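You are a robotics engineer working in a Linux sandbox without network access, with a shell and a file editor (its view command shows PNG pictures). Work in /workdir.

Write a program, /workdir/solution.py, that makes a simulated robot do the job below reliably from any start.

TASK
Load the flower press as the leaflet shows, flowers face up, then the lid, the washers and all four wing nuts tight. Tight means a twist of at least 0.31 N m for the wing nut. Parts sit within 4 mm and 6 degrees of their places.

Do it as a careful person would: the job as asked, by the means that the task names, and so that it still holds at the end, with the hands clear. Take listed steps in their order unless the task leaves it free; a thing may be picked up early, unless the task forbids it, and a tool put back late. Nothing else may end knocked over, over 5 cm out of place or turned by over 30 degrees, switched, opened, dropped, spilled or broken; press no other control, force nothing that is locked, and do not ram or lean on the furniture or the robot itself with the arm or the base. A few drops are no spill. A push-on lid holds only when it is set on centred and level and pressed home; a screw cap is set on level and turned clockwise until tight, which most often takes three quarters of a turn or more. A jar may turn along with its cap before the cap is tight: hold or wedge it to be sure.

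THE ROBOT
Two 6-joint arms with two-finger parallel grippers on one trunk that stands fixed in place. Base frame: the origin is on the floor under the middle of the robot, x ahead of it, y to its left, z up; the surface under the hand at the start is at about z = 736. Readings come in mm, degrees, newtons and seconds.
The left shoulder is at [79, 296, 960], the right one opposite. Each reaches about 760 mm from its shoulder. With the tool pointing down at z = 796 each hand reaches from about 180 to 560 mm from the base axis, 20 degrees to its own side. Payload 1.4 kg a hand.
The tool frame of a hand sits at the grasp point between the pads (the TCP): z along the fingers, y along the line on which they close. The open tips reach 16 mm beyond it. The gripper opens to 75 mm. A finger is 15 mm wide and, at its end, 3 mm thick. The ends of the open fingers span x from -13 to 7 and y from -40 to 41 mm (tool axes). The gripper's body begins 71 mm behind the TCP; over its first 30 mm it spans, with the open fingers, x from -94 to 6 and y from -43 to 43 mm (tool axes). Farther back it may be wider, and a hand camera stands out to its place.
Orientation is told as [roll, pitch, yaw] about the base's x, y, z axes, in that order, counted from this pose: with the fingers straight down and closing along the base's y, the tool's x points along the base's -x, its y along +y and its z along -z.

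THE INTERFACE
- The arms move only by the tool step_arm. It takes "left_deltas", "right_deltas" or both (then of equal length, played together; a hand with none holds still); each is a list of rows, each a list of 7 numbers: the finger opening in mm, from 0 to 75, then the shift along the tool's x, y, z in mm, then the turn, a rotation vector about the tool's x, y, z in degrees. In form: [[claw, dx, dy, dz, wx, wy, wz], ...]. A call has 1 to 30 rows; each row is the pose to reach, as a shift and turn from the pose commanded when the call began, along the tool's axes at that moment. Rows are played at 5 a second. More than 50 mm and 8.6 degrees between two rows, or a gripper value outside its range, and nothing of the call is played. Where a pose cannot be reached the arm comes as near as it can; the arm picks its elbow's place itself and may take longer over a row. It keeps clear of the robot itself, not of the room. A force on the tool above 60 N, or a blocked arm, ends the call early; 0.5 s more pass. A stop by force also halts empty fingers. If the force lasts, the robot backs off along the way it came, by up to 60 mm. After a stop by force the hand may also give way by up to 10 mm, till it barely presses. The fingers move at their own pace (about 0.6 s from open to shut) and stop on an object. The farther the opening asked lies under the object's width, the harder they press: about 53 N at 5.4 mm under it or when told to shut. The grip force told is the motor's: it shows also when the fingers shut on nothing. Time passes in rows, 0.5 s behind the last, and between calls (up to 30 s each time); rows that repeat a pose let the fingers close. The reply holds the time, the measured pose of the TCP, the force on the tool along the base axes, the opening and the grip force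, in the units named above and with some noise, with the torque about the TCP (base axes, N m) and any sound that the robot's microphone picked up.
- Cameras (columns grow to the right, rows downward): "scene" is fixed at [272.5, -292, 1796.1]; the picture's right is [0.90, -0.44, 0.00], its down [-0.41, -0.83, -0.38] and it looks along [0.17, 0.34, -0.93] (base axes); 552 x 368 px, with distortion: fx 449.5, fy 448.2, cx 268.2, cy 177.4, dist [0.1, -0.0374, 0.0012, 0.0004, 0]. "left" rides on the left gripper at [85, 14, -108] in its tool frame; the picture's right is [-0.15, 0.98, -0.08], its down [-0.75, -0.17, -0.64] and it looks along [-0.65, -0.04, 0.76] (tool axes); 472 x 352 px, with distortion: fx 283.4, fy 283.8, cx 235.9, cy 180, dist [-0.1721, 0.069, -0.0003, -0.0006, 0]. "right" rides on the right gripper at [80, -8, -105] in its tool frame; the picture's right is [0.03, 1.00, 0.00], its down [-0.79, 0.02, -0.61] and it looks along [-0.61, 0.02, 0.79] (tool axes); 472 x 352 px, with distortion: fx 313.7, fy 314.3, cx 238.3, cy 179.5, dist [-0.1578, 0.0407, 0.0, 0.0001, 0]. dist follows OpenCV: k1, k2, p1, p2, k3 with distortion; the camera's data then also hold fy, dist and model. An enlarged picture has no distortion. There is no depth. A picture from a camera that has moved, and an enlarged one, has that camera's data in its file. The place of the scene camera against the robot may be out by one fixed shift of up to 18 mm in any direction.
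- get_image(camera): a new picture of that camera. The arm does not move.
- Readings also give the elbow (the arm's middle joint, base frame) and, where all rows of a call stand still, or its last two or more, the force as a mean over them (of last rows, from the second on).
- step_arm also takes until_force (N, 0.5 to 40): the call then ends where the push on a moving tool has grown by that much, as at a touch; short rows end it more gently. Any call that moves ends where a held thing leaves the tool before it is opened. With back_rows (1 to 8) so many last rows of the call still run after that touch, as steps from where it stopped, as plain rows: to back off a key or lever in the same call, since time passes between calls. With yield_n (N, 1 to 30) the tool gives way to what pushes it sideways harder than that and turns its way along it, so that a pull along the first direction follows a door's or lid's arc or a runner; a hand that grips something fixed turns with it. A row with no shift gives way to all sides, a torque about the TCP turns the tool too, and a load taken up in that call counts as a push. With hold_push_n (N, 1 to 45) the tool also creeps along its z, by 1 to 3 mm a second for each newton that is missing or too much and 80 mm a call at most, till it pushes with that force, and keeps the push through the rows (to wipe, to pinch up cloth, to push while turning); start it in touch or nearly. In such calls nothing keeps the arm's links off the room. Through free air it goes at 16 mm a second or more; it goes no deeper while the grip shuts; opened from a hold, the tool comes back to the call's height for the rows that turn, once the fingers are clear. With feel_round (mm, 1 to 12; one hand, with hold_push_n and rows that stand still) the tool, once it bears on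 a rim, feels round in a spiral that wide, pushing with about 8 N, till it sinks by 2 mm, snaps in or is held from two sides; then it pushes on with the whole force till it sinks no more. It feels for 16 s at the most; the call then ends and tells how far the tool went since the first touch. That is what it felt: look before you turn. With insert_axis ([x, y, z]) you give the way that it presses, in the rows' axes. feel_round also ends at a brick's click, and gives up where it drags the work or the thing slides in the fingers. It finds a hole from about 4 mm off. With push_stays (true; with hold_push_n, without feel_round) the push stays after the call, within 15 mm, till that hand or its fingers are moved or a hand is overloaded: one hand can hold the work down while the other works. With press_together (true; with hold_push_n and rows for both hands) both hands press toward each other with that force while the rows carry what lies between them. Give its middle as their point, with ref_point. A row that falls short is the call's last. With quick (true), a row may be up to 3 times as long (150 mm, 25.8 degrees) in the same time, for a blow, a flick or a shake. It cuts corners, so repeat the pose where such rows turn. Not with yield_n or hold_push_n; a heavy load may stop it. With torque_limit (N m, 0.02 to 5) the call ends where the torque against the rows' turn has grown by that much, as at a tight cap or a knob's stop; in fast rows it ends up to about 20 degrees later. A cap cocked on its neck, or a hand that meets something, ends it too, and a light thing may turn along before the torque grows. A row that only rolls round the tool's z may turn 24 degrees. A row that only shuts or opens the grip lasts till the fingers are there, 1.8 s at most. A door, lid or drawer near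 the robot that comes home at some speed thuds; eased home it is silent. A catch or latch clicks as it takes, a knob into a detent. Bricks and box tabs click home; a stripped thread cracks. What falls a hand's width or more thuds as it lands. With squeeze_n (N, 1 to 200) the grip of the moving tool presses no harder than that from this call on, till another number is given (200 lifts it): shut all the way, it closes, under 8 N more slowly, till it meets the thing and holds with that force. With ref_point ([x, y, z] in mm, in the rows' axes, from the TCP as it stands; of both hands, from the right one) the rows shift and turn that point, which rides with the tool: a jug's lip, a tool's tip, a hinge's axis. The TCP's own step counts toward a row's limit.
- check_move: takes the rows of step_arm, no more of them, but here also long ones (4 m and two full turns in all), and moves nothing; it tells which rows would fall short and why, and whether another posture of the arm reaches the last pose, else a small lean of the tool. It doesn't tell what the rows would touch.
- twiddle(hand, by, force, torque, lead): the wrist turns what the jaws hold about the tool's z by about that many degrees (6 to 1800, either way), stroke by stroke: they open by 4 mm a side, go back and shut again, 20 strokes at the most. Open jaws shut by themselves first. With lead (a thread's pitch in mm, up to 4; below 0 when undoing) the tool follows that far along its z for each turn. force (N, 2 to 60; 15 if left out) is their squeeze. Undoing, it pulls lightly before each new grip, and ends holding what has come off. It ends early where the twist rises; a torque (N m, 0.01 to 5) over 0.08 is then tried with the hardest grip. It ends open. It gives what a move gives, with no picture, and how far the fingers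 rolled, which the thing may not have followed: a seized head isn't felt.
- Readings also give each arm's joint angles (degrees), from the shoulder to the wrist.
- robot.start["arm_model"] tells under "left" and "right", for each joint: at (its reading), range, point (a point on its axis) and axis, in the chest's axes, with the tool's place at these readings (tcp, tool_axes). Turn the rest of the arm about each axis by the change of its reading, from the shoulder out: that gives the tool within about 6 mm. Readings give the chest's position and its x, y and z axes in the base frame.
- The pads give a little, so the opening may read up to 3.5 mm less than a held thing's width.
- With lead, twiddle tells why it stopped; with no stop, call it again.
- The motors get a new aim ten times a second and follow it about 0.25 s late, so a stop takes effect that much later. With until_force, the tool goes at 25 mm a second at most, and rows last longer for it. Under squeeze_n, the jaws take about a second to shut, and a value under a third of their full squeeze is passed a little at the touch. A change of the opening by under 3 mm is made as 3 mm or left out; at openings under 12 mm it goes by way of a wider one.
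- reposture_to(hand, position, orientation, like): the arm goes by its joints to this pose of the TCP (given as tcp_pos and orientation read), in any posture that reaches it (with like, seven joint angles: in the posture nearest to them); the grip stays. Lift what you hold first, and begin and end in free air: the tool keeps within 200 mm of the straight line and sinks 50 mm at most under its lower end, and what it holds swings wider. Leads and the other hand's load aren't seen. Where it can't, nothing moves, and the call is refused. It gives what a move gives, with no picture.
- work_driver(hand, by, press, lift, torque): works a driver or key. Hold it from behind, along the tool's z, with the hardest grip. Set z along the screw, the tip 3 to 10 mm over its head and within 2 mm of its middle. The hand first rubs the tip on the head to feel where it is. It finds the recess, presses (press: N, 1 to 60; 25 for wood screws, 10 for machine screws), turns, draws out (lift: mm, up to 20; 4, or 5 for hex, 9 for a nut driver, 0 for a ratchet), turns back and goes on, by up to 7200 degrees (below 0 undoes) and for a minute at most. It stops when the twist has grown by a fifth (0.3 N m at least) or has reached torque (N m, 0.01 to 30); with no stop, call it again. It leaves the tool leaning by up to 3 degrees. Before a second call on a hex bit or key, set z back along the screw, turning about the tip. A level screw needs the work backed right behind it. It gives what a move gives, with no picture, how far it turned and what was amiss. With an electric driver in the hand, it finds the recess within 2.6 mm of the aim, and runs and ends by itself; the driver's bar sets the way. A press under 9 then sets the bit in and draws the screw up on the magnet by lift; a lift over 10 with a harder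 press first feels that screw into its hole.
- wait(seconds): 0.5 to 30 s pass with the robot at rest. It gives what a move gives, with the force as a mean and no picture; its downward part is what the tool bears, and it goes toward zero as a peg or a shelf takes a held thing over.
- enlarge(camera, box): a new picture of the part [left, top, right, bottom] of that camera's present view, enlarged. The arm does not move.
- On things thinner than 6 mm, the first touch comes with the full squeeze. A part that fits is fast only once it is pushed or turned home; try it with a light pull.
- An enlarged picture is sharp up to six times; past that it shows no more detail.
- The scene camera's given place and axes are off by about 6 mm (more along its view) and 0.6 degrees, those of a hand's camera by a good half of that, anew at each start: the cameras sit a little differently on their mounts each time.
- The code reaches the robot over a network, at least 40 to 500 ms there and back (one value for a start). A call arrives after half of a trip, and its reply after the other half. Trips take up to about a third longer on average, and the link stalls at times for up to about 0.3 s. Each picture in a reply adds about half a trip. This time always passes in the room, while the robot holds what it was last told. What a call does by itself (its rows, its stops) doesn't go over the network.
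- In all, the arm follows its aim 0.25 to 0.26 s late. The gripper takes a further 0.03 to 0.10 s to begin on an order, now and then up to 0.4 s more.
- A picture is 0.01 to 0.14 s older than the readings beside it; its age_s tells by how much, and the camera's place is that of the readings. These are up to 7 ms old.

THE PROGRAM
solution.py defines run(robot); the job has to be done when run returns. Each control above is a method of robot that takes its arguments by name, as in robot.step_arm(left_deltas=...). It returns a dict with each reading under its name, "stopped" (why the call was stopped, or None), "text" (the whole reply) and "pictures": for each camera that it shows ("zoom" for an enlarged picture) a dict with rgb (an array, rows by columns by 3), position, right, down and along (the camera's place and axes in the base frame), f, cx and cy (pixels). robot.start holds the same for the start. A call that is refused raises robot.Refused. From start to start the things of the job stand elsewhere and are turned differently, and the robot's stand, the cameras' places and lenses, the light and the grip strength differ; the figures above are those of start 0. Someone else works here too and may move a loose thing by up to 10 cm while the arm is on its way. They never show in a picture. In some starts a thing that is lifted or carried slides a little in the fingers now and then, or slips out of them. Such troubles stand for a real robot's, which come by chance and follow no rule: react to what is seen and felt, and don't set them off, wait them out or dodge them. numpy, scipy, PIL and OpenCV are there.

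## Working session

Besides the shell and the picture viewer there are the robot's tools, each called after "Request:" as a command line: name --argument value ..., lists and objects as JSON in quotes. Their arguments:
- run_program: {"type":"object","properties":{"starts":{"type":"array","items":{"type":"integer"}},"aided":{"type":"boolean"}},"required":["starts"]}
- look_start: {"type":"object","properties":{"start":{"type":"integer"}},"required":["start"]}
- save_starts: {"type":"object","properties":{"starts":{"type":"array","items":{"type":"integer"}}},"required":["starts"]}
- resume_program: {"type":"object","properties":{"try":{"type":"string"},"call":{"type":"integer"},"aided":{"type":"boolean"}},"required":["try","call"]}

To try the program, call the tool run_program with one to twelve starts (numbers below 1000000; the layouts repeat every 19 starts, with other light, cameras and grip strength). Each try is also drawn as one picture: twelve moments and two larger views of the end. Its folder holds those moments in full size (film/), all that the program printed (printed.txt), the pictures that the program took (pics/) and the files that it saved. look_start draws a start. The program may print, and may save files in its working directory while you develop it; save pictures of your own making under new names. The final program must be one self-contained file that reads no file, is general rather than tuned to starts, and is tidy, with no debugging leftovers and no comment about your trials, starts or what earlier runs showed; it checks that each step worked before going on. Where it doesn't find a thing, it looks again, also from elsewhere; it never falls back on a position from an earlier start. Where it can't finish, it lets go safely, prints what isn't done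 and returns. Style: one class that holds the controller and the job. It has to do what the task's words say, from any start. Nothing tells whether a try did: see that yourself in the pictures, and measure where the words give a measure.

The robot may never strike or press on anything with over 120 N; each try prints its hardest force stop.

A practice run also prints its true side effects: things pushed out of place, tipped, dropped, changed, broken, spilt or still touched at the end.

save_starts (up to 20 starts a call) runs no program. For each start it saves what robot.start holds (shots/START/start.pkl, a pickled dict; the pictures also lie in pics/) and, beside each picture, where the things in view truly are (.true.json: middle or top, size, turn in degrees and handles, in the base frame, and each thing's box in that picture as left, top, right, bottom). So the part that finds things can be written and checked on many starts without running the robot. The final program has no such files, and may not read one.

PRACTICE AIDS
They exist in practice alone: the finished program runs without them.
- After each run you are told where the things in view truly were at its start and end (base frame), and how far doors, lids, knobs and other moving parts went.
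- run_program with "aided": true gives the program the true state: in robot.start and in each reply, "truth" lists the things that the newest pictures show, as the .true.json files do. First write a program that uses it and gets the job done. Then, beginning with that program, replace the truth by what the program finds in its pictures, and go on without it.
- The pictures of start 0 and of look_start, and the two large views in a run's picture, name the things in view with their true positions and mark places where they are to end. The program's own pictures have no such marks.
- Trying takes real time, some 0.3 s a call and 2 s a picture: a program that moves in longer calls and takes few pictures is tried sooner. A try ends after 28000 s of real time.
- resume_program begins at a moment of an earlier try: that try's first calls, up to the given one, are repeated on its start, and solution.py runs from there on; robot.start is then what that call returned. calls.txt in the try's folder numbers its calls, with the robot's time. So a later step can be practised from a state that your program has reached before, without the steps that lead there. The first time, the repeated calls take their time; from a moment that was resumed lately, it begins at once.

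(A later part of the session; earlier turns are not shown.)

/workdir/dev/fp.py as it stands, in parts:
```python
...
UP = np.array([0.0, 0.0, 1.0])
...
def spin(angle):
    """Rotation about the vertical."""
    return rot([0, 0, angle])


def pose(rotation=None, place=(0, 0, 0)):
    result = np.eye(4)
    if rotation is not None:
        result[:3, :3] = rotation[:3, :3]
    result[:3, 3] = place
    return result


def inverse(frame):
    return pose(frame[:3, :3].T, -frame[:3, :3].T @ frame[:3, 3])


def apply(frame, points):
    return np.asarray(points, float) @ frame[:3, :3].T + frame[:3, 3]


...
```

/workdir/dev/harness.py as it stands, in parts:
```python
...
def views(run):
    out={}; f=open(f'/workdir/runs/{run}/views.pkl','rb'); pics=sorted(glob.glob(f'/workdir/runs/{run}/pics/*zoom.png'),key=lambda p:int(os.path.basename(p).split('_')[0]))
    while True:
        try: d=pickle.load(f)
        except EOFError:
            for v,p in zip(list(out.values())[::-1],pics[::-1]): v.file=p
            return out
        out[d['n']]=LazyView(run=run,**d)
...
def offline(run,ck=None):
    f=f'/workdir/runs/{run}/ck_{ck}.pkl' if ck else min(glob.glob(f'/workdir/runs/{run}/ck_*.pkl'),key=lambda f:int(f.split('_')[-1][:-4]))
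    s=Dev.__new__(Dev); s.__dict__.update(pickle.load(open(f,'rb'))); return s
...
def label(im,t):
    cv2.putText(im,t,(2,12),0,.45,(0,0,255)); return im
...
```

```bash
cd /workdir && cat src/70_arrange.py src/80_load.py src/90_job.py solution.py dev/harness.py
```

```text
    # ------------------------------------------------------------------ bringing the work within reach

    def footprint(self, thing, frame):
        half = np.abs(self.corners(thing)).max(0)
        steps = np.linspace(-1, 1, 13)
        return apply(frame, np.array([*product(steps, (-1, 1), [0]), *product((-1, 1), steps, [0])]) * half)

    def route(self, thing, goal):
        """Poses by which a thing slides to a goal, as clear of the other large things as may be."""
        fixed = [other for other in self.others(thing) if other.kind in ("tray", "base", "lid", "card")
                 and self.outside(thing, self.middle(other)) > 0]
        whole, routes = gap(goal, thing.frame), []
        for share, aside, turn in product((0.3, 0.6, 0.9), range(-90, 91, 15), (0, 0.3, 0.7)):
            via = nudged(thing.frame, whole * np.repeat([share, turn], 3) + [0, aside, 0, 0, 0, 0])
            poses = [nudged(start, gap(end, start) * k / 8)
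                     for start, end in ((thing.frame, via), (via, goal)) for k in range(1, 9)]
            prints = np.array([self.footprint(thing, frame) for frame in poses])
            room = np.min([np.full(16, 25)] + [self.outside(other, prints).min(1) for other in fixed], axis=0)
            routes.append((np.exp(-room / 6).sum() + abs(aside) / 100, poses))
        return min(routes, key=lambda pair: pair[0])[1]

    def drag(self, thing, goal):
        """Clears the way, then slides a thing toward a goal for as far as one grasp allows."""
        def reached(arm, grip):
            return [*(self.solve(arm, frame @ inverse(grip))[1] > 3 for frame in route), False].index(False)

        route = self.route(thing, goal)
        swept = [Record(parts=thing.parts, scale=thing.scale, frame=frame) for frame in route]
        for _ in range(10):
            in_way = [nut for nut in self.loose("nut") if self.outside(thing, self.middle(nut)) > 0
                      and min(self.outside(ghost, self.middle(nut)) for ghost in swept[1:]) < 32]
            if in_way:
                self.set_aside(min(in_way, key=lambda nut: len(nut.tried)))
        grasp = self.choose_grasp(thing, lambda arm, _, grip: len(route) - reached(arm, grip))
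        if grasp and self.seize(thing, grasp):
            arm = grasp.arm
            steps = route[:max(1, reached(arm, thing.grip))]
            level = [shifted(frame, UP * (thing.frame - frame)[2, 3]) for frame in steps]
            self.move(arm, *(frame @ inverse(thing.grip) for frame in level), step=8)
            self.relocate(thing, self.hand(arm) @ thing.grip)
            self.let_go(arm)
            thing.tried = []

    def relocate(self, thing, frame):
        """Notes that a thing has slid to a new pose, with all that lies on it."""
        frame = pose(spin(bearing(frame[:, 0])), np.r_[frame[:2, 3], thing.frame[2, 3]])
        for other in self.others(thing):
            if other.kind not in ("tray", "base") and self.outside(thing, self.middle(other)) < 0:
                other.frame = frame @ inverse(thing.frame) @ other.frame
        thing.frame = frame

    def press_site(self):
        """A pose of the press that both hands reach from all sides, clear of the nut tray."""
        fixed = [thing for thing in self.things if thing.kind in ("tray", "lid") and thing is not self.card_tray]
        choices = []
        for x, y, yaw in product(range(310, 350, 5), range(-60, 130, 10), (45, 55, 62)):
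            site = pose(spin(yaw), [x, y, self.table])
            room = min(self.outside(thing, self.footprint(self.press, site)).min() for thing in fixed)
            choices.append((2 * abs(x - 340) + abs(y + 10) + abs(yaw - 55) + 8 * max(22 - room, 0), site))
        return min(choices, key=lambda pair: pair[0])[1]

    def tray_berth(self, tray, site):
        """The nearest pose of the card tray in which all cards are in reach and the press has room."""
        cards = np.array([card.frame[:3, 3] for card in self.loose("card") if self.outside(tray, card.frame[:3, 3]) < 0]
                         + [tray.frame[:3, 3]])
        choices = []
        for x, y in product(range(-260, 1, 10), range(-150, 200, 10)):
            frame = shifted(tray.frame, [x, y, 0])
            edge = self.footprint(tray, frame)
            faults = [norm((cards + [x, y, 0] - self.left.shoulder)[:, :2]).max() - 490,
                      125 - norm(edge - site[:3, 3]).min(), 190 - edge[:, 0].min(), frame[1, 3] - 410]
            choices.append((np.hypot(x, y) + 20 * np.maximum(faults, 0).sum(), frame))
        return min(choices, key=lambda pair: pair[0])[1]

    def shift_tray(self, tray, goal):
        for _ in range(4):
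            if norm(self.footprint(tray, goal) - self.footprint(tray, tray.frame)).max() < 25:
                return
            self.drag(tray, goal)
            self.take_stock([], [tray.frame[0, 3] - 30], [self.left])
        raise RuntimeError("the card tray could not be slid to its place")

    def shift_press(self, goal):
        for _ in range(6):
            if abs(wrap(bearing(goal[:, 0]) - bearing(self.press.frame[:, 0]))) > 90:
                goal = goal @ pose(spin(180))
            off = gap(goal, self.press.frame)
            if norm(off[:2]) < 25 and abs(off[5]) < 10:
                return
            self.drag(self.press, goal)
            self.find_press()
        raise RuntimeError("the press could not be slid within reach")

    def find_press(self):
        """Finds the press again, with a hand that is free."""
        arm = self.nearer_arm(self.press.frame[:3, 3])
        arm = self.other(arm) if arm.held else arm
        if not any(self.inspect(arm, self.press, half) for half in (40, 130, 200)):
            raise RuntimeError("the press is no longer to be found")

    def measure_press(self):
        """Gets the kit's size and the press's height from pictures all around."""
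        views = []
        for arm in self.arms:
            for yaw, slant in ((90, 0), (0, 30), (45, 42), (135, 18)):
                self.peer(arm, self.middle(self.press), 230, yaw, slant)
                views.append(self.close_up(arm, self.press))
        for reach in (5, 2):
            support = self.fit(self.press, views, [2, 2, 1.5, 0, 0, 2, 0.02], reach)
        print('measure', support, self.scale, self.press.scale, self.press.frame[:3, 3] - self.table * UP)  # DEV
        if support < 0.7:
            self.press.scale, self.press.frame[2, 3] = self.scale, self.table
            self.find_press()
        self.rescale(self.press.scale)
        return support >= 0.7
    # ------------------------------------------------------------------ loading the press

    PROBES = [(0, 0), (1.6, 0), (-1.6, 0), (0, 1.2), (0, -1.2), (3.2, 0), (-3.2, 0)]

    def seats(self, kind, place, face):
        """The poses on the press in which a part may end; all flowers point the same way."""
        yaws = range(0, 360, 180 if kind in ("card", "lid") else 15)
        flowers = [part for part in self.fitted if part.face not in (None, "spacer")]
        if flowers and face not in (None, "spacer"):
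            yaws = [bearing(flowers[0].seat[:, 0])]
        return [pose(spin(yaw), np.multiply(place, self.scale)) for yaw in yaws]

    def install(self, kind, place, face=None):
        """Fetches a part and sets it on the press, until it is seen to sit there."""
        def best_seat(arm, thing, grip):
            claw = {"card": 60, "lid": 36, "washer": 28, "nut": 18}[kind]
            tools = [shifted(self.press.frame @ seat @ inverse(grip), 4 * UP) for seat in seats]
            costs = [self.strain(arm, tool, claw, thing) for tool in tools]
            return min(costs), seats[np.argmin(costs)]

        seats = self.seats(kind, place, face)
        for _ in range(6):
            arm = self.fetch(kind, face, lambda *how: best_seat(*how)[0])
            part = arm.held
            part.seat = best_seat(arm, part, part.grip)[1]
            self.lower_onto_studs(arm, part)
            self.let_go(arm)
            if self.sits(arm, part):
                self.forget(part)
                self.fitted.append(part)
                if kind == "lid":
                    on_top = [solid(apply(part.seat, piece.points * self.scale) / self.scale) for piece in part.parts]
                    self.press.parts = on_top + self.press.parts
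                return part
            if not self.inspect(arm, part, 30):
                self.forget(part)
        raise RuntimeError(f"the {face or kind} could not be set on the press")

    def lower_onto_studs(self, arm, part):
        """Threads the held part past the tips of the studs and dowels and lowers it to its seat."""
        release = part.seat[2, 3] + {"card": 4.0, "washer": 4.0}.get(part.kind, 1.0)
        gates = [self.STUD_TOP] + [self.DOWEL_TOP] * (part.kind == "card")
        for gate in np.multiply(gates, self.scale):
            for probe in self.PROBES:
                if not self.line_up(arm, part, gate + 2.5):
                    return False
                aside = spin(bearing(self.hand(arm)[:, 0])) @ np.r_[probe, 0]
                below = max(gate - 5.5, release)
                for height in (gate + 2.5, max(gate - 1, below), below):
                    self.bring(arm, part, height, aside, 0.4 if height > gate else 0.8)
                if not self.see_held(arm, spread=(0.7, 0.5, 4, 1, 4, 1)):
                    return False
                corners = apply(inverse(self.press.frame) @ part.frame, part.parts[0].points * [1, 1, 0] * part.scale)
                highest = corners[:, 2].max() if part.kind == "card" else corners[:, 2].mean()
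                print('  gate %.1f' % (highest - below), gap(inverse(self.press.frame) @ part.frame, part.seat), self.ft(arm))  # DEV
                if highest < below + 2.5:
                    break
                self.bring(arm, part, gate + 4, aside, 2)
            else:
                raise RuntimeError(f"the {part.face or part.kind} does not go onto the studs")
        self.bring(arm, part, release, aside, 1.2)
        return True

    def over_seat(self, part, height, aside=(0, 0, 0)):
        """The tool's pose that has the held part at a height above the press's foot."""
        frame = shifted(self.press.frame @ part.seat, aside + UP * (height - part.seat[2, 3]))
        return frame @ inverse(part.grip)

    def bring(self, arm, part, height, aside, within):
        goal = self.over_seat(part, height, aside)
        if norm(gap(goal, self.hand(arm))[:3]) > 6:
            self.move(arm, goal, step=3)
        angle = within * np.array([1.5, 1.5, 0.8]) if part.kind in ("card", "lid") else 2.5
        ok = self.settle(arm, goal, part.grip[:3, 3], (within, within, max(within, 0.8)), angle, 10 if within < 0.5 else 3)
        print('   bring %.1f' % height, ok, gap(goal @ part.grip, self.hand(arm) @ part.grip), self.n)  # DEV

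    def lookout(self, arm, part, height):
        """A pose near the one over the seat from which the camera sees the studs past the held part."""
        studs = self.STUDS * self.scale if part.kind in ("card", "lid") else [part.seat[:2, 3]]
        marks = apply(self.press.frame, [(x + dx, y + dy, z * self.scale) for (x, y), dx, dy, z
                                         in product(studs, (-3, 3), (-3, 3), (60, 68, 75))])
        lens, choices = self.lenses[arm.name], []
        for x, y, z in product(*[(0, -12, 12, -40, 40, -60, 60)] * 2, (2, 16)) if part.kind != "card" else [(0, 0, 0)]:
            tool = self.over_seat(part, height + z, self.press.frame[:3, :3] @ [x, y, 0])
            view = Record(rgb=lens["rgb"], f=lens["f"], centre=np.array([lens["cx"], lens["cy"]]),
                          frame=tool @ arm.mount, tool=tool, opening=self.opening(arm))
            part.frame = tool @ part.grip
            seen = self.in_sight(view, marks) & ~self.hides(part, view.frame[:3, 3], marks, 1)
            choices.append((seen.mean() - norm([x, y, z]) / 200 - (self.solve(arm, tool)[1] < 3), tool))
        return max(choices, key=lambda pair: pair[0])[1]

    def line_up(self, arm, part, height):
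        """Measures the held part and the press in the same pictures; tells whether the part is still held."""
        for _ in range(8):
            goal, before = self.lookout(arm, part, height), self.over_seat(part, height)
            if norm(gap(goal, self.hand(arm))[:2]) > 70:
                self.travel(arm, shifted(goal, 6 * UP))
            elif part.kind == "card":
                self.bring(arm, part, height, (0, 0, 0), 0.45)
            else:
                self.move(arm, goal, step=5)
            part.frame = self.hand(arm) @ part.grip
            views = [self.look(arm)]
            ends = [(-55, 0, 0), (55, 0, 0)] if part.kind in ("card", "lid") else [(0, 0, 0)]
            for end in ends:
                places = apply(part.frame, end), apply(before @ part.grip, end) - 8 * UP
                views.append(self.look(arm, np.vstack([self.around(place, 40 if any(end) else 22) for place in places])))
            if not self.see_held(arm, views[1:]):
                return False
            if not self.see_press(views[0]):
                self.find_press()
                continue
            support = self.fit(self.press, views[1:], [1, 1, 0.3, 0, 0, 0.7], 2)
            change = gap(self.over_seat(part, height), before)
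            print('   press %.2f' % support, change, self.press.frame[2, 3] - self.table)  # DEV
            if norm(change) < 1.0:
                break
        return True

    def see_press(self, view):
        """Follows the press in a wide picture; tells whether it is still about where it was."""
        last = self.press.frame
        if self.fit(self.press, [view], [3, 3, 0.2, 0, 0, 2], 6) > 0.72:
            return True
        self.press.frame = last
        return self.spot(self.press, [view])

    def sits(self, arm, part):
        """Whether a part that was let go lies on its seat."""
        part.frame = self.press.frame @ part.seat
        self.move(arm, self.raised(arm, self.hand(arm)))
        if not self.see_press(self.look(arm)):
            self.find_press()
        part.frame = seat = self.press.frame @ part.seat
        view = self.close_up(arm, part, 12)
        if part.kind == "nut":
            there = self.spot(part, [view], 4, [seat[2, 3]])
        else:
            support = self.fit(part, [view], [1.5, 1.5, 0.5, 1, 2, 2], 4)
            there = support > 0.55 and self.looks_right(part, view)
            print('   support %.2f' % support)  # DEV
        off = gap(part.frame, seat)
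        print('  sits', there, off)  # DEV
        return there and norm(off[:3]) < 3.5 and lean(part.frame) < 5
    # ------------------------------------------------------------------ the job

    def get_to_know(self):
        self.faces = self.read_leaflet()
        for rows in ((490,), (330, 560)):
            if len(self.loose("tray")) < 2 or any(len(self.loose(kind)) < self.KIT[kind] for kind in list(self.KIT)[:4]):
                self.take_stock(["lid", "card", "base", "nut"], rows)
        if not self.loose("base") or len(self.loose("tray")) < 2:
            raise RuntimeError("the press and its two trays were not found")
        self.press = self.loose("base")[0]
        self.card_tray = max(self.loose("tray"), key=lambda tray: tray.frame[1, 3])
        self.tray_home = self.card_tray.frame

    def arrange(self):
        site = self.press_site()
        print('site', site[:2, 3], bearing(site[:, 0]))  # DEV
        self.shift_tray(self.card_tray, self.tray_berth(self.card_tray, site))
        for _ in range(3):
            self.shift_press(site)
            if self.measure_press():
                return
        raise RuntimeError("the press could not be measured")
import sys; sys.path.insert(0,'/workdir/dev')
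from harness import *
def run(robot):
    sys.stdout=open('log.txt','w',buffering=1)
    s=Dev(robot)
    try:
        s.calibrate(); s.mark('cal')
        s.get_to_know(); print(s.faces,s.scale,len(s.things)); s.mark('know')
        s.arrange(); s.mark('arranged')
        for k,face in enumerate(s.faces):
            s.install('card',[0,0,s.BOARD+k*s.CARD],face); s.mark('card')
        s.shift_tray(s.card_tray,s.tray_home); s.mark('trayback')
        s.install('lid',[0,0,46]); s.mark('lid')
        for x,y in s.STUDS: s.install('washer',[x,y,55]); s.mark('washer')
        for x,y in s.STUDS: s.install('nut',[x,y,66]); s.mark('nut')
    except Exception: traceback.print_exc(file=sys.stdout); s.mark('fail')
import pickle,os,time,glob,traceback
from fp import *
np.set_printoptions(precision=2,suppress=True,linewidth=200)
T0=time.time()
class Dev(FlowerPress):
    def __init__(s,robot,resume=None):
        if resume:
            s.__dict__.update(pickle.load(open('/workdir/runs/'+resume,'rb'))); s.robot=robot
            if 'left_tcp_pos' in robot.start: s.now=robot.start
        else:
            super().__init__(robot); s.n=0; s.truth0=robot.start.get('truth'); s.key='%.0f_%.0f_%.0f'%tuple(s.scene_pose[:3,3])
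        s.vfile=open('views.pkl','ab')
    def call(s,control,**kw):
        s.n+=1
        r=super().call(control,**kw)
        if r.get('truth'): s.truth=r['truth']
        if control not in('enlarge','get_image'):
            odd=[l for l in r['text'].split('\n') if not l.startswith(('time_s','left_','right_','chest','left joints','right joints'))]
            if odd: print('  [%d %s]'%(s.n,control),odd)
        return r
    def look(s,*a,**k):
        v=super().look(*a,**k); v.n=s.n; v.truth=getattr(s,'truth',None)
        d=dict(v.__dict__); d.pop('rgb'); pickle.dump(d,s.vfile); s.vfile.flush(); return v
    def mark(s,name):
        s.call('wait',seconds=0.5)
        pickle.dump({k:v for k,v in s.__dict__.items() if k not in('robot','vfile')},open(f'ck_{s.n}.pkl','wb')); print('CK',name,s.n,'t=%.0f real=%.0f'%(s.now['time_s'],time.time()-T0))
    def calibrate(s):
        f=f'/workdir/cache/{s.key}.pkl'
        if os.path.exists(f):
            d=pickle.load(open(f,'rb')); s.table=d['table']; s.table_tone=d['tone']
            for a in s.arms: a.offset,a.foot,a.mount=d[a.name]; s.anchor(a); s.park(a)
        else:
            super().calibrate()
            d=dict(table=s.table,tone=s.table_tone,**{a.name:(a.offset,a.foot,a.mount) for a in s.arms})
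            pickle.dump(d,open(s.key+'.cal','wb'))
            try: pickle.dump(d,open(f,'wb'))
            except OSError: pass
    def see(s):
        s.call('get_image',camera='scene'); T=list(s.truth)
        for c in('left','right'):
            s.call('get_image',camera=c); T+=[t for t in s.truth if not any(t['name']==u['name'] and norm(np.array(t['centre'])-u['centre'])<3 for u in T)]
        s.truth=T
    def tp(s,name,near=None):
        s.see(); t=s.true(name,near,True)[0]; print('   T',t['name'],t['centre'],t['yaw'],t['tilt']); return np.array(t['centre']),t['yaw']
    def ft(s,a): return np.r_[s.now.get(a.name+'_mean force',s.now[a.name+'_force']),s.now[a.name+'_ft_torque']]
    def true(s,name,near=None,fresh=False):
        T=[t for t in (s.truth if fresh else s.truth0) if name in t['name'] and ('tray' in name or 'tray' not in t['name'])]
        if near is not None: T.sort(key=lambda t:norm(np.array(t['centre'][:2])-near[:2]))
        return T
def views(run):
    out={}; f=open(f'/workdir/runs/{run}/views.pkl','rb'); pics=sorted(glob.glob(f'/workdir/runs/{run}/pics/*zoom.png'),key=lambda p:int(os.path.basename(p).split('_')[0]))
    while True:
        try: d=pickle.load(f)
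        except EOFError:
            for v,p in zip(list(out.values())[::-1],pics[::-1]): v.file=p
            return out
        out[d['n']]=LazyView(run=run,**d)
class LazyView(Record):
    def __getattr__(s,k):
        if k!='rgb': raise AttributeError(k)
        s.rgb=cv2.imread(s.file)[...,::-1].copy(); return s.rgb
def offline(run,ck=None):
    f=f'/workdir/runs/{run}/ck_{ck}.pkl' if ck else min(glob.glob(f'/workdir/runs/{run}/ck_*.pkl'),key=lambda f:int(f.split('_')[-1][:-4]))
    s=Dev.__new__(Dev); s.__dict__.update(pickle.load(open(f,'rb'))); return s
def grid(v,frame,half,pitch,step):
    "picture on the xy plane of frame; rows x, columns y, grid lines every step"
    n=[int(2*h/pitch) for h in half]
    im=np.ascontiguousarray(FlowerPress.rectify(v,frame@pose(None,[-half[0],-half[1],0]),n,pitch)[...,::-1]); o=im.copy()
    for a in np.arange(-(max(half)//step),max(half)//step+1)*step:
        r,c=int(round((a+half[0])/pitch)),int(round((a+half[1])/pitch))
        cv2.line(o,(0,r),(n[1],r),(255,255,0)); cv2.line(o,(c,0),(c,n[0]),(255,255,0))
        for i in(im,o): cv2.putText(i,'%g'%a,(0,r),0,0.35,(0,0,255)); cv2.putText(i,'%g'%a,(c,10),0,0.35,(0,0,255))
    return cv2.addWeighted(im,.7,o,.3,0)
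def overlay(s,v,things,z=1):
    im=cv2.resize(np.ascontiguousarray(v.rgb[...,::-1]),None,fx=z,fy=z)
    for t in things:
        for p in s.project(v,s.outline(t,v)[0]): cv2.circle(im,tuple((((p+.5)*z-.5)*16).astype(int)),8,(0,255,0),-1,cv2.LINE_AA,4)
    return im
def label(im,t):
    cv2.putText(im,t,(2,12),0,.45,(0,0,255)); return im
def from_truth(s,t):
    n=t['name']; kind='base' if 'base' in n else 'lid' if 'lid' in n else 'washer' if 'washer' in n else 'nut' if 'nut' in n else 'card'
    return s.make_thing(kind,pose(spin(t['yaw']),np.array(t['centre'])-UP*t['size'][2]/2),n.split()[0] if kind=='card' else None)
```

```bash
cd /workdir && sed -n '/CK trayback/,$p' runs/018_start0/log.txt | cut -c1-170 | head -150
```

```text
CK trayback 573 t=788 real=802
grasp lid [ 602.44 -119.34  766.82] ('right', (0, 0, 19), 357, 0, 32, 0, 50, 8.8)
   spot lid 0.39 0.93 [ 602.73 -121.03  768.65] 86 0
  seized 24.6 [-1.52  0.02 -0.67  0.08 -0.1   0.09]
   held 0.94 1 [-0.02 -0.02  0.23  0.01  0.11 -0.02] 24.6
   held 0.91 1 [-0.28  0.11 -0.05  0.02 -0.05  0.  ] 24.6
   press 0.85 [ 0.27  0.53 -0.41  0.04  0.04  0.43] 1.1178696451238466
   bring 76.2 True [ 0.23 -0.03  0.41  0.18 -0.16  0.22] 597
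   bring 72.7 True [-0.13 -0.31 -0.1  -0.09  0.06  0.14] 599
   bring 68.2 True [ 0.07  0.04  0.6   0.27 -0.19  0.12] 602
   held 0.94 1 [ 0.06 -0.05  0.09  0.07 -0.01  0.09] 24.6
  gate -0.7 [-0.11  0.05 21.66  0.04  0.33 -0.23] [-0.6  -0.8  -1.7   0.02 -0.05  0.02]
   bring 46.8 True [ 0.18  0.78  0.18  0.25 -0.17  0.23] 604
   support 0.93
  sits True [ 0.62 -0.49 -0.52 -0.01 -0.14  0.31]
CK lid 610 t=838 real=852
   spot washer 0.87 0.65 [ 531.23 -163.45  741.09] -0 0
   spot washer 0.82 0.79 [ 527.87 -220.85  751.37] 0 0
   spot washer 0.83 0.64 [ 533.08 -104.65  741.21] -1 0
   spot washer 0.86 0.68 [534.8  -52.79 741.16] -1 0
grasp washer [ 527.87 -220.85  751.37] ('right', (0, 0, -3), 270, 0, 0, 0, 32, 3.3)
   spot washer 0.54 0.84 [ 527.16 -222.16  751.11] -1 0
  seized 16.0 [ 2.26  0.34 -0.59  0.11  0.5  -0.18]
   held 0.91 1 [ 0.03 -0.06 -0.19 -0.17  2.23  0.06] 15.7
   held 0.95 1 [ 0.23 -0.04 -0.43 -0.15  0.1  -0.05] 15.7
   press 0.91 [ 1.87 -1.01  0.07 -0.17  0.03  0.32] 1.1652592558913284
   held 0.94 1 [ 0.15  0.05 -0.19 -0.28  0.31  0.13] 15.7
   press 0.90 [-0.99  0.96 -0.06 -0.42 -0.04  0.05] 1.2708444375982708
   held 0.94 1 [ 0.06 -0.05 -0.12 -0.18  0.09  0.09] 15.7
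   press 0.90 [ 1.2  -0.84 -0.15 -0.2   0.06  0.02] 1.2287663403590159
   held 0.95 1 [ 0.16  0.01 -0.22 -0.01  0.23  0.09] 15.7
   press 0.90 [-0.44 -0.07 -0.2  -0.17 -0.16  0.18] 1.2264879239436368
   bring 76.2 True [-0.28 -0.08  0.41 -0.17 -0.32 -0.72] 678
   bring 72.7 False [ 0.51  0.22  1.34  0.15 -0.75  0.07] 681
   bring 68.2 False [ 0.68  0.28 -2.17 -0.04 -0.62  0.07] 684
   held 0.94 1 [ 0.04  0.02 -0.49 -0.57  0.73  0.05] 15.7
  gate 2.7 [-0.51  0.54 16.06  1.13 -0.49 -0.1 ] [-1.2  -2.2   0.3   0.02 -0.07  0.01]
   bring 77.7 True [ 0.3  -0.13 -0.53 -0.32  0.12 -0.17] 688
   held 0.95 1 [ 0.04  0.04 -0.22 -0.46 -0.66  0.15] 15.7
   press 0.90 [-0.46  0.96 -0.25  0.09  0.81  0.06] 1.2220426906668536
   held 0.95 1 [ 0.09 -0.02 -0.17 -0.23 -0.07  0.15] 15.7
   press 0.90 [ 0.29 -0.49 -0.19 -0.13  0.22  0.22] 1.2021344744348426
   bring 76.2 True [ 0.04  0.04  0.29 -0.19  0.04 -0.9 ] 698
   bring 72.7 True [-0.15 -0.17  0.39  0.08 -0.19 -0.01] 699
   bring 68.2 False [-0.61 -0.71 -2.6  -0.11 -0.03  0.08] 702
   held 0.95 1 [-0.07 -0.01 -0.04 -0.31  0.37  0.  ] 15.7
  gate 2.6 [ 1.28  1.27 16.05  0.36 -0.47 -0.08] [-0.3  -0.5   1.1  -0.04 -0.05  0.  ]
   bring 77.7 True [ 0.28 -0.41  0.57 -0.05 -0.11 -0.12] 704
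   held 0.95 1 [ 0.04  0.01 -0.21 -0.26 -0.69  0.08] 15.7
   press 0.89 [-0.11 -0.11 -0.35  0.26  0.69 -0.  ] 1.1011088503356632
   bring 76.2 True [ 0.15 -0.14 -0.22  0.16 -0.12  0.76] 715
   bring 72.7 True [-0.24  0.23  0.02  0.07  0.16  0.55] 717
   bring 68.2 True [-0.53 -0.63  0.46 -0.05  0.05  0.07] 720
   held 0.93 1 [-0.11  0.04  0.21 -0.34  1.67  0.04] 15.7
  gate -0.7 [ 0.41 -1.86 12.75  1.51 -0.82 -0.16] [ 1.7   2.9  -0.4  -0.02  0.01  0.  ]
   bring 58.7 False [ 0.13  0.3  -3.13 -0.72 -0.01 -0.07] 725
   support 0.82
  sits True [-0.4  -1.32  0.01 -0.01 -0.81  0.15]
CK washer 731 t=1001 real=1060
grasp washer [ 531.16 -163.15  751.17] ('right', (0, 0, -3), 285, 0, 0, 0, 32, 3.2)
   spot washer 0.56 0.81 [ 531.18 -163.05  751.23] 0 0
  seized 16.2 [-0.48  0.34  0.03  0.38  0.04  0.03]
   held 0.91 1 [-0.18 -0.04  0.15 -0.02  2.68  0.01] 16.0
   held 0.91 1 [ 0.16 -0.   -0.15 -0.37  1.16  0.16] 16.0
   press 0.91 [ 0.98  0.2   0.16 -0.62 -1.05  0.08] 1.1097536558532966
   held 0.91 1 [ 0.1  -0.02 -0.21 -0.06 -0.08 -0.03] 16.0
   press 0.88 [-0.42  0.34  0.06 -0.04  0.09 -0.04] 1.3713689951706556
   bring 76.2 True [ 0.29  0.19 -0.39  0.01 -0.28  0.12] 751
   bring 72.7 True [-0.56 -0.34  0.42  0.05 -0.31  0.12] 752
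   bring 68.2 False [-0.7  -0.43 -2.37 -0.09 -0.13  0.13] 755
   held 0.93 1 [ 0.2   0.02 -0.33 -0.07 -0.15 -0.01] 16.0
  gate 2.7 [ 0.67 -0.21 16.1   0.03 -0.12 -0.12] [-1.4  -1.    0.    0.06 -0.04  0.03]
   bring 77.7 True [-0.03 -0.    0.17 -0.07  0.06  0.12] 757
   held 0.92 1 [ 0.07 -0.07 -0.04  0.08  0.56 -0.05] 16.0
   press 0.88 [-1.09  0.76  0.05 -0.04 -0.57  0.09] 1.452736410759826
   held 0.90 1 [-0.01  0.01  0.03  0.17  0.08 -0.08] 16.0
   press 0.87 [ 0.55 -1.23 -0.18  0.16 -0.12 -0.13] 1.24374377829497
   held 0.91 1 [ 0.04  0.   -0.07  0.1  -0.09 -0.35] 16.0
   press 0.89 [-0.46  0.82 -0.22  0.14  0.06 -0.24] 1.0930036201640405
   held 0.92 1 [ 0.12 -0.02 -0.16 -0.1   0.08 -0.07] 16.0
   press 0.90 [ 0.16 -0.56 -0.35 -0.11 -0.05 -0.01] 0.8884440476723512
   bring 76.2 True [ 0.19  0.25  0.19  0.04 -0.21  0.12] 770
   bring 72.7 True [-0.61 -0.34  0.64  0.05 -0.23  0.12] 771
   bring 68.2 False [-0.4  -0.24 -2.73 -0.05 -0.09  0.11] 774
   held 0.93 1 [ 0.05  0.03 -0.14 -0.18 -0.26  0.02] 16.0
  gate 2.9 [ 0.    1.36 16.28 -0.1  -0.24 -0.12] [-0.9  -0.9   1.7  -0.01 -0.02 -0.02]
   bring 77.7 True [-0.32 -0.29  0.09 -0.09  0.1   0.04] 776
   held 0.92 1 [ 0.1  -0.03 -0.04  0.31  0.54  0.01] 16.0
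   press 0.87 [-0.18  0.98  0.21  0.18 -0.6   0.06] 1.1334953297224502
   held 0.92 1 [ 0.05  0.03 -0.11 -0.05 -0.07 -0.07] 16.0
   press 0.88 [ 0.45 -1.19 -0.22 -0.03  0.08 -0.26] 1.0139579917088213
   held 0.92 1 [ 0.04 -0.   -0.07 -0.08 -0.01 -0.05] 16.0
   press 0.87 [-0.08  0.17 -0.07 -0.07  0.03 -0.04] 1.0061499450364408
   bring 76.2 True [ 0.23 -0.05 -0.36 -0.1  -0.03 -0.84] 790
   bring 72.7 True [ 0.04 -0.13 -0.29  0.01 -0.18 -0.85] 793
   bring 68.2 False [-1.34 -1.14 -3.78 -0.19  0.09 -0.86] 796
   held 0.92 1 [-0.15  0.02 -0.22 -0.06 -0.36 -0.07] 16.0
  gate 4.0 [ 2.09 -2.33 17.42 -0.33 -0.35  0.93] [ 1.2   0.6   1.2  -0.03 -0.03  0.02]
   bring 77.7 True [ 0.81  0.05  0.21 -0.04  0.25 -0.47] 800
   held 0.92 1 [ 0.02 -0.   -0.2   0.17 -0.13 -0.21] 16.0
   press 0.86 [-0.07  0.96  0.08  0.21  0.09 -0.08] 1.2868863450298704
   bring 76.2 True [ 0.08 -0.08  0.04  0.14  0.03 -0.69] 805
   bring 72.7 True [ 0.08  0.02  0.78  0.33 -0.23 -0.76] 808
   bring 68.2 False [-0.3  -0.65 -2.67  0.4  -0.38 -0.2 ] 811
   held 0.93 1 [-0.02 -0.03 -0.76  0.34 -1.88 -0.04] 16.0
  gate 3.4 [-0.48 -0.24 16.83 -1.76  0.4   0.22] [ 0.9   0.7   2.8  -0.02 -0.05 -0.04]
   bring 77.7 True [ 0.67 -0.72  1.2  -0.05  0.07  0.18] 813
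   held 0.91 1 [ 0.14 -0.04 -0.18  0.36  0.18 -0.01] 16.0
   press 0.89 [ 0.11 -0.49 -0.16  0.31 -0.26 -0.07] 1.3008080656878747
   bring 76.2 True [ 0.11  0.05  0.69  0.21 -0.14 -0.16] 819
   bring 72.7 True [ 0.05  0.09  0.31  0.34 -0.31 -0.23] 822
   bring 68.2 False [-0.7  -0.49 -3.11  0.15 -0.05 -0.17] 825
   held 0.93 1 [-0.15  0.02 -0.47  0.8  -1.4   0.01] 16.0
  gate 3.6 [ 1.97 -0.22 17.   -1.57  0.58  0.1 ] [ 2.1   2.4   1.6  -0.04  0.    0.03]
   bring 77.7 True [-0.8   0.06 -1.84  0.37  0.96 -0.06] 829
   held 0.91 1 [-0.17 -0.1  -0.23  0.34 -1.81 -0.1 ] 16.0
   press 0.86 [ 0.69  0.11 -0.05  0.75  1.69 -0.04] 1.499604704632361
   held 0.91 1 [ 0.01  0.01 -0.12  0.05 -0.57  0.17] 16.0
   press 0.88 [-0.02  0.13 -0.15  0.18  0.53  0.19] 1.474075518899781
   bring 76.2 True [-0.28 -0.13  0.32  0.15  0.27 -0.01] 836
   bring 72.7 False [-0.92 -0.79  0.52  0.15  0.27 -0.2 ] 839
   bring 68.2 False [-0.86 -0.72 -2.31  0.2   0.11 -0.53] 842
   held 0.92 1 [-0.26  0.07 -0.62  0.39 -2.32  0.04] 16.0
  gate 2.9 [ 0.37  2.43 16.33 -2.53 -0.07  0.41] [ 1.    0.4   0.7  -0.09  0.01  0.06]
   bring 77.7 True [ 0.03 -0.84  0.21 -0.02  0.24 -0.07] 844
   held 0.91 1 [ 0.06 -0.06  0.05  0.32  0.24  0.29] 16.0
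   press 0.89 [-0.09  0.01  0.05  0.27 -0.32  0.26] 1.4740363407225914
   bring 76.2 True [-0.35  0.02  0.07 -0.15  0.18 -0.42] 850
   bring 72.7 True [ 0.36  0.34  0.55  0.12 -0.23 -0.13] 852
   bring 68.2 False [ 0.06  0.02 -2.86  0.11 -0.28 -0.13] 855
   held 0.93 1 [-0.13  0.04 -0.1   0.48  0.14  0.03] 16.0
  gate 3.0 [ 0.82 -3.18 16.36  0.22  0.73  0.13] [-1.4  -1.9   1.7  -0.04 -0.03  0.  ]
   bring 77.7 True [-1.16 -0.83  0.02  0.03  0.22 -0.14] 857
Traceback (most recent call last):
  File "solution.py", line 14, in run
    for x,y in s.STUDS: s.install('washer',[x,y,55]); s.mark('washer')
                        ~~~~~~~~~^^^^^^^^^^^^^^^^^^^
  File "/workdir/dev/fp.py", line 1553, in install
    self.lower_onto_studs(arm, part)
    ~~~~~~~~~~~~~~~~~~~~~^^^^^^^^^^^
  File "/workdir/dev/fp.py", line 1587, in lower_onto_studs
    raise RuntimeError(f"the {part.face or part.kind} does not go onto the studs")
RuntimeError: the washer does not go onto the studs
CK fail 858 t=1147 real=1291
```

```bash
cd /workdir && sed -n '/CK trayback/,$p' runs/018_start8/log.txt | cut -c1-170 | head -60; ls runs/018_start8 runs/018_start8/film
```

```text
CK trayback 786 t=936 real=1067
grasp lid [ 652.51 -164.7   775.58] ('right', (0, 0, 19), 353, 0, 40, 0, 50, 10.6)
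   spot lid 0.28 0.87 [ 654.03 -163.37  776.65] 23 3
  seized 24.1 [-0.54 -0.59 -0.27  0.94 -0.25 -0.38]
   held 0.91 1 [ 0.11  0.05 -0.75 -0.23  0.19  0.09] 24.1
   held 0.88 1 [ 0.02  0.05 -0.26  0.06  0.08  0.  ] 24.1
   press 0.81 [ 1.52  1.41 -0.2   0.07 -0.06  0.01] 0.6506697268865764
   held 0.88 1 [-0.03  0.01 -0.03 -0.01  0.    0.01] 24.1
   press 0.82 [-0.18 -0.1   0.09 -0.01 -0.01 -0.12] 0.7799954274682932
   bring 75.9 False [ 2.76  8.7   4.    1.76 -0.32  0.54] 817
   bring 72.4 False [ 2.83  8.81  1.76  1.85 -0.44  0.63] 821
   bring 67.9 False [ 2.64  8.69 -2.38  1.88 -0.41  0.58] 825
   held 0.89 1 [ 1.02 -0.14 -0.63  0.13  2.63  0.09] 24.1
  gate 2.3 [-9.41 -3.17 24.54  0.37  4.   -0.68] [-3.1  -2.6   3.4  -0.09 -0.05 -0.07]
   bring 46.6 False [-12.31  -4.29 -16.94  -0.13   3.45   0.46] 830
   spot base 0.13 0.26 [459.45 -61.21 781.62] 48 0
   spot base 0.13 0.17 [293.98  61.61 781.65] 45 0
   spot base 0.12 0.24 [ 409.49 -118.95  781.63] 47 0
   spot base 0.12 0.27 [474.45  74.8  781.58] 95 0
   spot base 0.12 0.31 [ 392.26 -139.98  781.58] 92 0
   spot base 0.15 0.21 [283.36  54.43 781.59] 44 0
   spot base 0.14 0.15 [303.7   77.05 781.62] 46 0
   spot base 0.13 0.26 [474.44 -42.67 781.6 ] 53 0
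   spot base 0.12 0.27 [399.56  97.18 781.62] 9 0
   spot base 0.12 0.26 [455.86 -64.22 781.55] 51 0
   spot base 0.17 0.34 [509.95 105.44 781.6 ] 4 0
   spot base 0.17 0.32 [530.21 106.82 781.58] 4 0
   spot base 0.17 0.37 [464.01 101.95 781.58] 4 0
   spot base 0.14 0.38 [406.94  98.26 781.53] 3 0
   spot base 0.14 0.39 [188.53 -47.79 781.57] 89 0
   spot base 0.13 0.33 [ 392.22 -207.29  781.61] 93 0
   spot base 0.18 0.22 [278.4   47.61 781.64] 45 0
   spot base 0.15 0.34 [478.75 102.83 781.59] 5 0
   spot base 0.14 0.29 [203.51  31.37 781.62] 89 0
   spot base 0.14 0.30 [446.44 -72.2  781.62] 49 0
   spot base 0.14 0.40 [202.17 -47.79 781.58] 89 0
   spot base 0.14 0.16 [311.3   84.02 781.59] 45 0
Traceback (most recent call last):
  File "solution.py", line 13, in run
    s.install('lid',[0,0,46]); s.mark('lid')
    ~~~~~~~~~^^^^^^^^^^^^^^^^
  File "/workdir/dev/fp.py", line 1555, in install
    if self.sits(arm, part):
       ~~~~~~~~~^^^^^^^^^^^
  File "/workdir/dev/fp.py", line 1660, in sits
    self.find_press()
    ~~~~~~~~~~~~~~~^^
  File "/workdir/dev/fp.py", line 1510, in find_press
    raise RuntimeError("the press is no longer to be found")
RuntimeError: the press is no longer to be found
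CK fail 847 t=1034 real=1192
runs/018_start8:
160_72_1829.cal
calls.txt
ck_178.pkl
ck_242.pkl
ck_321.pkl
ck_374.pkl
ck_430.pkl
ck_523.pkl
ck_618.pkl
ck_691.pkl
ck_762.pkl
ck_786.pkl
ck_847.pkl
ck_94.pkl
film
film.png
log.txt
pics
printed.txt
solution.py
views.pkl

runs/018_start8/film:
00_0s.png
01_39s.png
02_66s.png
03_131s.png
04_183s.png
05_260s.png
06_329s.png
07_457s.png
08_634s.png
09_827s.png
10_919s.png
11_1034s.png
```

```bash
cd /workdir && cat > tmp/w1.py <<'E'
import sys; sys.path.insert(0,'dev')
from harness import *
V=views('018_start0')
for n in (685,703,721,756,775,797,812,826,843,856):
    v=V.get(n)
    if v is None: print(n,'none'); continue
    T=v.truth
    b=[t for t in T if 'base' in t['name']]; l=[t for t in T if 'lid' in t['name']]
    w=[t for t in T if 'washer' in t['name']]
    if n==685: print(T[0]); print([ (t['name'],t['size']) for t in T])
    ref=(b or l)[0]
    F=pose(spin(ref['yaw']),np.array(ref['centre'])-UP*ref['size'][2]/2)
    print(n,ref['name'],[ (apply(inverse(F),t['centre']),t['tilt']) for t in w])
E
python3 tmp/w1.py; sed -n '812,832p' runs/018_start8/calls.txt | cut -c1-200
```

```text
{'name': 'flower press base', 'centre': [343.0, -2.0, 772.0], 'size': [159.0, 95.0, 73.0], 'yaw': 62.0, 'tilt': 0, 'foot_top_z': [736.0, 809.0]}
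[('flower press base', [159.0, 95.0, 73.0]), ('spacer card', [119.0, 50.0, 4.0]), ('daisy blotter', [119.0, 50.0, 4.0]), ('spacer card', [119.0, 50.0, 4.0]), ('pansy blotter', [119.0, 50.0, 4.0]), ('spacer card', [119.0, 50.0, 4.0]), ('fern blotter', [119.0, 50.0, 4.0]), ('spacer card', [119.0, 50.0, 4.0]), ('flower press lid', [159.0, 95.0, 34.0]), ('thick washer', [18.0, 18.0, 3.0]), ('thick washer', [18.0, 18.0, 3.0]), ('thick washer', [18.0, 18.0, 3.0]), ('thick washer', [18.0, 18.0, 3.0]), ('wing nut', [32.0, 15.0, 18.0]), ('wing nut', [32.0, 15.0, 18.0]), ('wing nut', [32.0, 15.0, 18.0])]
685 flower press base [(array([  41.99, -193.99,   16.5 ]), 0), (array([  -3.98, -216.17,   16.5 ]), 0), (array([ -57.48, -241.22,   16.5 ]), 0), (array([50.69, 30.35, 74.5 ]), 2)]
703 flower press base [(array([  41.99, -193.99,   16.5 ]), 0), (array([  -3.98, -216.17,   16.5 ]), 0), (array([ -57.48, -241.22,   16.5 ]), 0), (array([53.33, 31.76, 74.5 ]), 3)]
721 flower press base [(array([  41.99, -193.99,   16.5 ]), 0), (array([  -3.98, -216.17,   16.5 ]), 0), (array([ -57.48, -241.22,   16.5 ]), 0), (array([51.62, 28.58, 70.5 ]), 2)]
756 flower press base [(array([  41.99, -193.99,   16.5 ]), 0), (array([  -3.98, -216.17,   16.5 ]), 0), (array([-50.74, -28.11,  74.5 ]), 4), (array([50.27, 29.  , 57.5 ]), 0)]
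775 flower press base [(array([  41.99, -193.99,   16.5 ]), 0), (array([  -3.98, -216.17,   16.5 ]), 0), (array([-50.8 , -25.88,  74.5 ]), 4), (array([50.27, 29.  , 57.5 ]), 0)]
797 flower press base [(array([  41.99, -193.99,   16.5 ]), 0), (array([  -3.98, -216.17,   16.5 ]), 0), (array([-48.45, -30.29,  75.5 ]), 5), (array([50.27, 29.  , 57.5 ]), 0)]
812 flower press base [(array([  41.99, -193.99,   16.5 ]), 0), (array([  -3.98, -216.17,   16.5 ]), 0), (array([-51.21, -27.23,  74.5 ]), 7), (array([50.27, 29.  , 57.5 ]), 0)]
826 flower press base [(array([  41.99, -193.99,   16.5 ]), 0), (array([  -3.98, -216.17,   16.5 ]), 0), (array([-48.98, -27.17,  74.5 ]), 7), (array([50.27, 29.  , 57.5 ]), 0)]
843 flower press base [(array([  41.99, -193.99,   16.5 ]), 0), (array([  -3.98, -216.17,   16.5 ]), 0), (array([-49.91, -25.41,  74.5 ]), 9), (array([50.27, 29.  , 57.5 ]), 0)]
856 flower press base [(array([  41.99, -193.99,   16.5 ]), 0), (array([  -3.98, -216.17,   16.5 ]), 0), (array([-49.33, -30.76,  75.5 ]), 6), (array([50.27, 29.  , 57.5 ]), 0)]
812 976.2 s step_arm
813 977.7 s step_arm
814 979.3 s step_arm
815 980.9 s step_arm
816 982.4 s step_arm
817 984.0 s step_arm
818 985.9 s step_arm
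819 987.5 s step_arm
820 989.1 s step_arm
821 990.6 s step_arm
822 992.6 s step_arm
823 994.1 s step_arm
824 995.7 s step_arm
825 997.3 s step_arm
826 997.3 s enlarge
827 1000.5 s step_arm
828 1002.1 s step_arm
829 1003.7 s step_arm
830 1005.2 s step_arm
831 1006.6 s step_arm
832 1009.0 s step_arm
```

```bash
cd /workdir && cat > tmp/w2.py <<'E'
import sys; sys.path.insert(0,'dev')
from harness import *
for run in ('018_start0','018_start6','018_start8','018_start2'):
    V=views(run); s=offline(run,max(int(f.split('_')[-1][:-4]) for f in glob.glob(f'runs/{run}/ck_*')))
    n=max(k for k in V if k<{'018_start0':740,'018_start6':725,'018_start8':763,'018_start2':478}[run] and any('base' in t['name'] for t in V[k].truth))
    print(run,s.scale,s.table)
    for t in V[n].truth:
        if 'tray' not in t['name']: print('   ',t['name'],t['centre'],t['size'],t.get('foot_top_z'))
V=views('018_start0'); s=offline('018_start0',731)
ims=[]
for n in (744,745,748,749,756,721):
    if n in V: ims.append(label(np.ascontiguousarray(V[n].rgb[:350,:470,::-1]),str(n)))
print([n for n in V if 735<n<760])
while len(ims)%3: ims.append(ims[0]*0)
cv2.imwrite('tmp/s.png',np.vstack([np.hstack(ims[i:i+3]) for i in range(0,len(ims),3)]))
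E
python3 tmp/w2.py
```

```text
018_start0 0.9952980825989459 736.2322850192584
    flower press base [343.0, -2.0, 772.0] [159.0, 95.0, 73.0] [736.0, 809.0]
    spacer card [343.0, -1.0, 780.0] [119.0, 50.0, 4.0] [778.0, 782.0]
    daisy blotter [343.0, -2.0, 761.0] [119.0, 50.0, 4.0] [759.0, 763.0]
    spacer card [344.0, -2.0, 757.0] [119.0, 50.0, 4.0] [755.0, 759.0]
    pansy blotter [343.0, -1.0, 769.0] [119.0, 50.0, 4.0] [767.0, 771.0]
    spacer card [345.0, -2.0, 773.0] [119.0, 50.0, 4.0] [771.0, 775.0]
    fern blotter [343.0, -2.0, 777.0] [119.0, 50.0, 4.0] [775.0, 779.0]
    spacer card [343.0, -1.0, 765.0] [119.0, 50.0, 4.0] [763.0, 767.0]
    flower press lid [343.0, -1.0, 799.0] [159.0, 95.0, 34.0] [782.0, 816.0]
    thick washer [534.0, -56.0, 752.0] [18.0, 18.0, 3.0] [750.0, 753.0]
    thick washer [532.0, -107.0, 752.0] [18.0, 18.0, 3.0] [750.0, 753.0]
    thick washer [529.0, -166.0, 752.0] [18.0, 18.0, 3.0] [750.0, 753.0]
    thick washer [341.0, 56.0, 793.0] [18.0, 18.0, 3.0] [791.0, 794.0]
    wing nut [316.0, -188.0, 742.0] [32.0, 15.0, 18.0] [730.0, 754.0]
    wing nut [448.0, -288.0, 742.0] [32.0, 15.0, 18.0] [734.0, 750.0]
    wing nut [386.0, -202.0, 741.0] [32.0, 15.0, 18.0] [731.0, 752.0]
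018_start6 0.9565133461621368 742.220076556103
    flower press base [349.0, -11.0, 778.0] [153.0, 92.0, 71.0] [742.0, 813.0]
    spacer card [349.0, -10.0, 763.0] [115.0, 48.0, 4.0] [761.0, 765.0]
    daisy blotter [348.0, -11.0, 767.0] [115.0, 48.0, 4.0] [765.0, 769.0]
    spacer card [350.0, -11.0, 778.0] [115.0, 48.0, 4.0] [776.0, 780.0]
    pansy blotter [350.0, -12.0, 774.0] [115.0, 48.0, 4.0] [773.0, 776.0]
    spacer card [350.0, -10.0, 771.0] [115.0, 48.0, 4.0] [769.0, 773.0]
    fern blotter [349.0, -11.0, 782.0] [115.0, 48.0, 4.0] [780.0, 784.0]
    spacer card [349.0, -11.0, 786.0] [115.0, 48.0, 4.0] [784.0, 788.0]
    flower press lid [350.0, -10.0, 804.0] [153.0, 92.0, 32.0] [788.0, 820.0]
    thick washer [355.0, 46.0, 798.0] [17.0, 17.0, 3.0] [796.0, 799.0]
    thick washer [486.0, -199.0, 757.0] [17.0, 17.0, 3.0] [756.0, 759.0]
    wing nut [202.0, -174.0, 751.0] [31.0, 14.0, 17.0] [742.0, 760.0]
    wing nut [318.0, -256.0, 751.0] [31.0, 14.0, 17.0] [742.0, 760.0]
    wing nut [392.0, -241.0, 755.0] [31.0, 14.0, 17.0] [746.0, 763.0]
    wing nut [415.0, -282.0, 755.0] [31.0, 14.0, 17.0] [746.0, 763.0]
018_start8 0.9914058920325217 744.9094618984019
    flower press base [348.0, -6.0, 780.0] [158.0, 95.0, 73.0] [744.0, 816.0]
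    spacer card [349.0, -6.0, 773.0] [118.0, 49.0, 4.0] [771.0, 775.0]
    daisy blotter [348.0, -6.0, 769.0] [118.0, 49.0, 4.0] [767.0, 771.0]
    spacer card [349.0, -6.0, 781.0] [118.0, 49.0, 4.0] [779.0, 783.0]
    fern blotter [348.0, -4.0, 777.0] [118.0, 49.0, 4.0] [775.0, 779.0]
    spacer card [348.0, -5.0, 765.0] [118.0, 49.0, 4.0] [763.0, 767.0]
    pansy blotter [348.0, -6.0, 785.0] [118.0, 49.0, 4.0] [783.0, 786.0]
    spacer card [348.0, -7.0, 788.0] [118.0, 49.0, 4.0] [786.0, 790.0]
    flower press lid [655.0, -147.0, 774.0] [158.0, 95.0, 33.0] [755.0, 794.0]
    thick washer [553.0, -118.0, 760.0] [18.0, 18.0, 3.0] [758.0, 761.0]
    thick washer [557.0, -177.0, 760.0] [18.0, 18.0, 3.0] [758.0, 761.0]
    thick washer [561.0, -228.0, 760.0] [18.0, 18.0, 3.0] [758.0, 761.0]
    thick washer [565.0, -285.0, 760.0] [18.0, 18.0, 3.0] [758.0, 761.0]
    wing nut [475.0, -124.0, 757.0] [32.0, 15.0, 18.0] [748.0, 765.0]
    wing nut [412.0, -264.0, 752.0] [32.0, 15.0, 18.0] [744.0, 761.0]
    wing nut [439.0, -198.0, 752.0] [32.0, 15.0, 18.0] [744.0, 761.0]
018_start2 1.0303313045634392 737.5222268852001
    flower press base [341.0, -13.0, 776.0] [164.0, 98.0, 76.0] [738.0, 814.0]
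    spacer card [341.0, -13.0, 760.0] [123.0, 51.0, 4.0] [758.0, 762.0]
    daisy blotter [340.0, -12.0, 764.0] [123.0, 51.0, 4.0] [762.0, 766.0]
    spacer card [524.0, 234.0, 754.0] [123.0, 51.0, 4.0] [752.0, 756.0]
    pansy blotter [340.0, -13.0, 772.0] [123.0, 51.0, 4.0] [770.0, 774.0]
    spacer card [341.0, -12.0, 768.0] [123.0, 51.0, 4.0] [766.0, 770.0]
    fern blotter [306.0, 278.0, 754.0] [123.0, 51.0, 4.0] [752.0, 756.0]
    spacer card [555.0, 377.0, 754.0] [123.0, 51.0, 4.0] [752.0, 756.0]
    flower press lid [539.0, -144.0, 771.0] [164.0, 98.0, 35.0] [751.0, 791.0]
    thick washer [494.0, -204.0, 753.0] [18.0, 18.0, 3.0] [751.0, 754.0]
    thick washer [476.0, -257.0, 753.0] [18.0, 18.0, 3.0] [751.0, 754.0]
    wing nut [394.0, -76.0, 744.0] [33.0, 15.0, 18.0] [732.0, 757.0]
    wing nut [390.0, -237.0, 748.0] [33.0, 15.0, 18.0] [736.0, 759.0]
    wing nut [353.0, -148.0, 744.0] [33.0, 15.0, 18.0] [733.0, 755.0]
    wing nut [406.0, -212.0, 751.0] [33.0, 15.0, 18.0] [742.0, 760.0]
[738, 742, 744, 746, 747, 749, 750, 756, 759]
```

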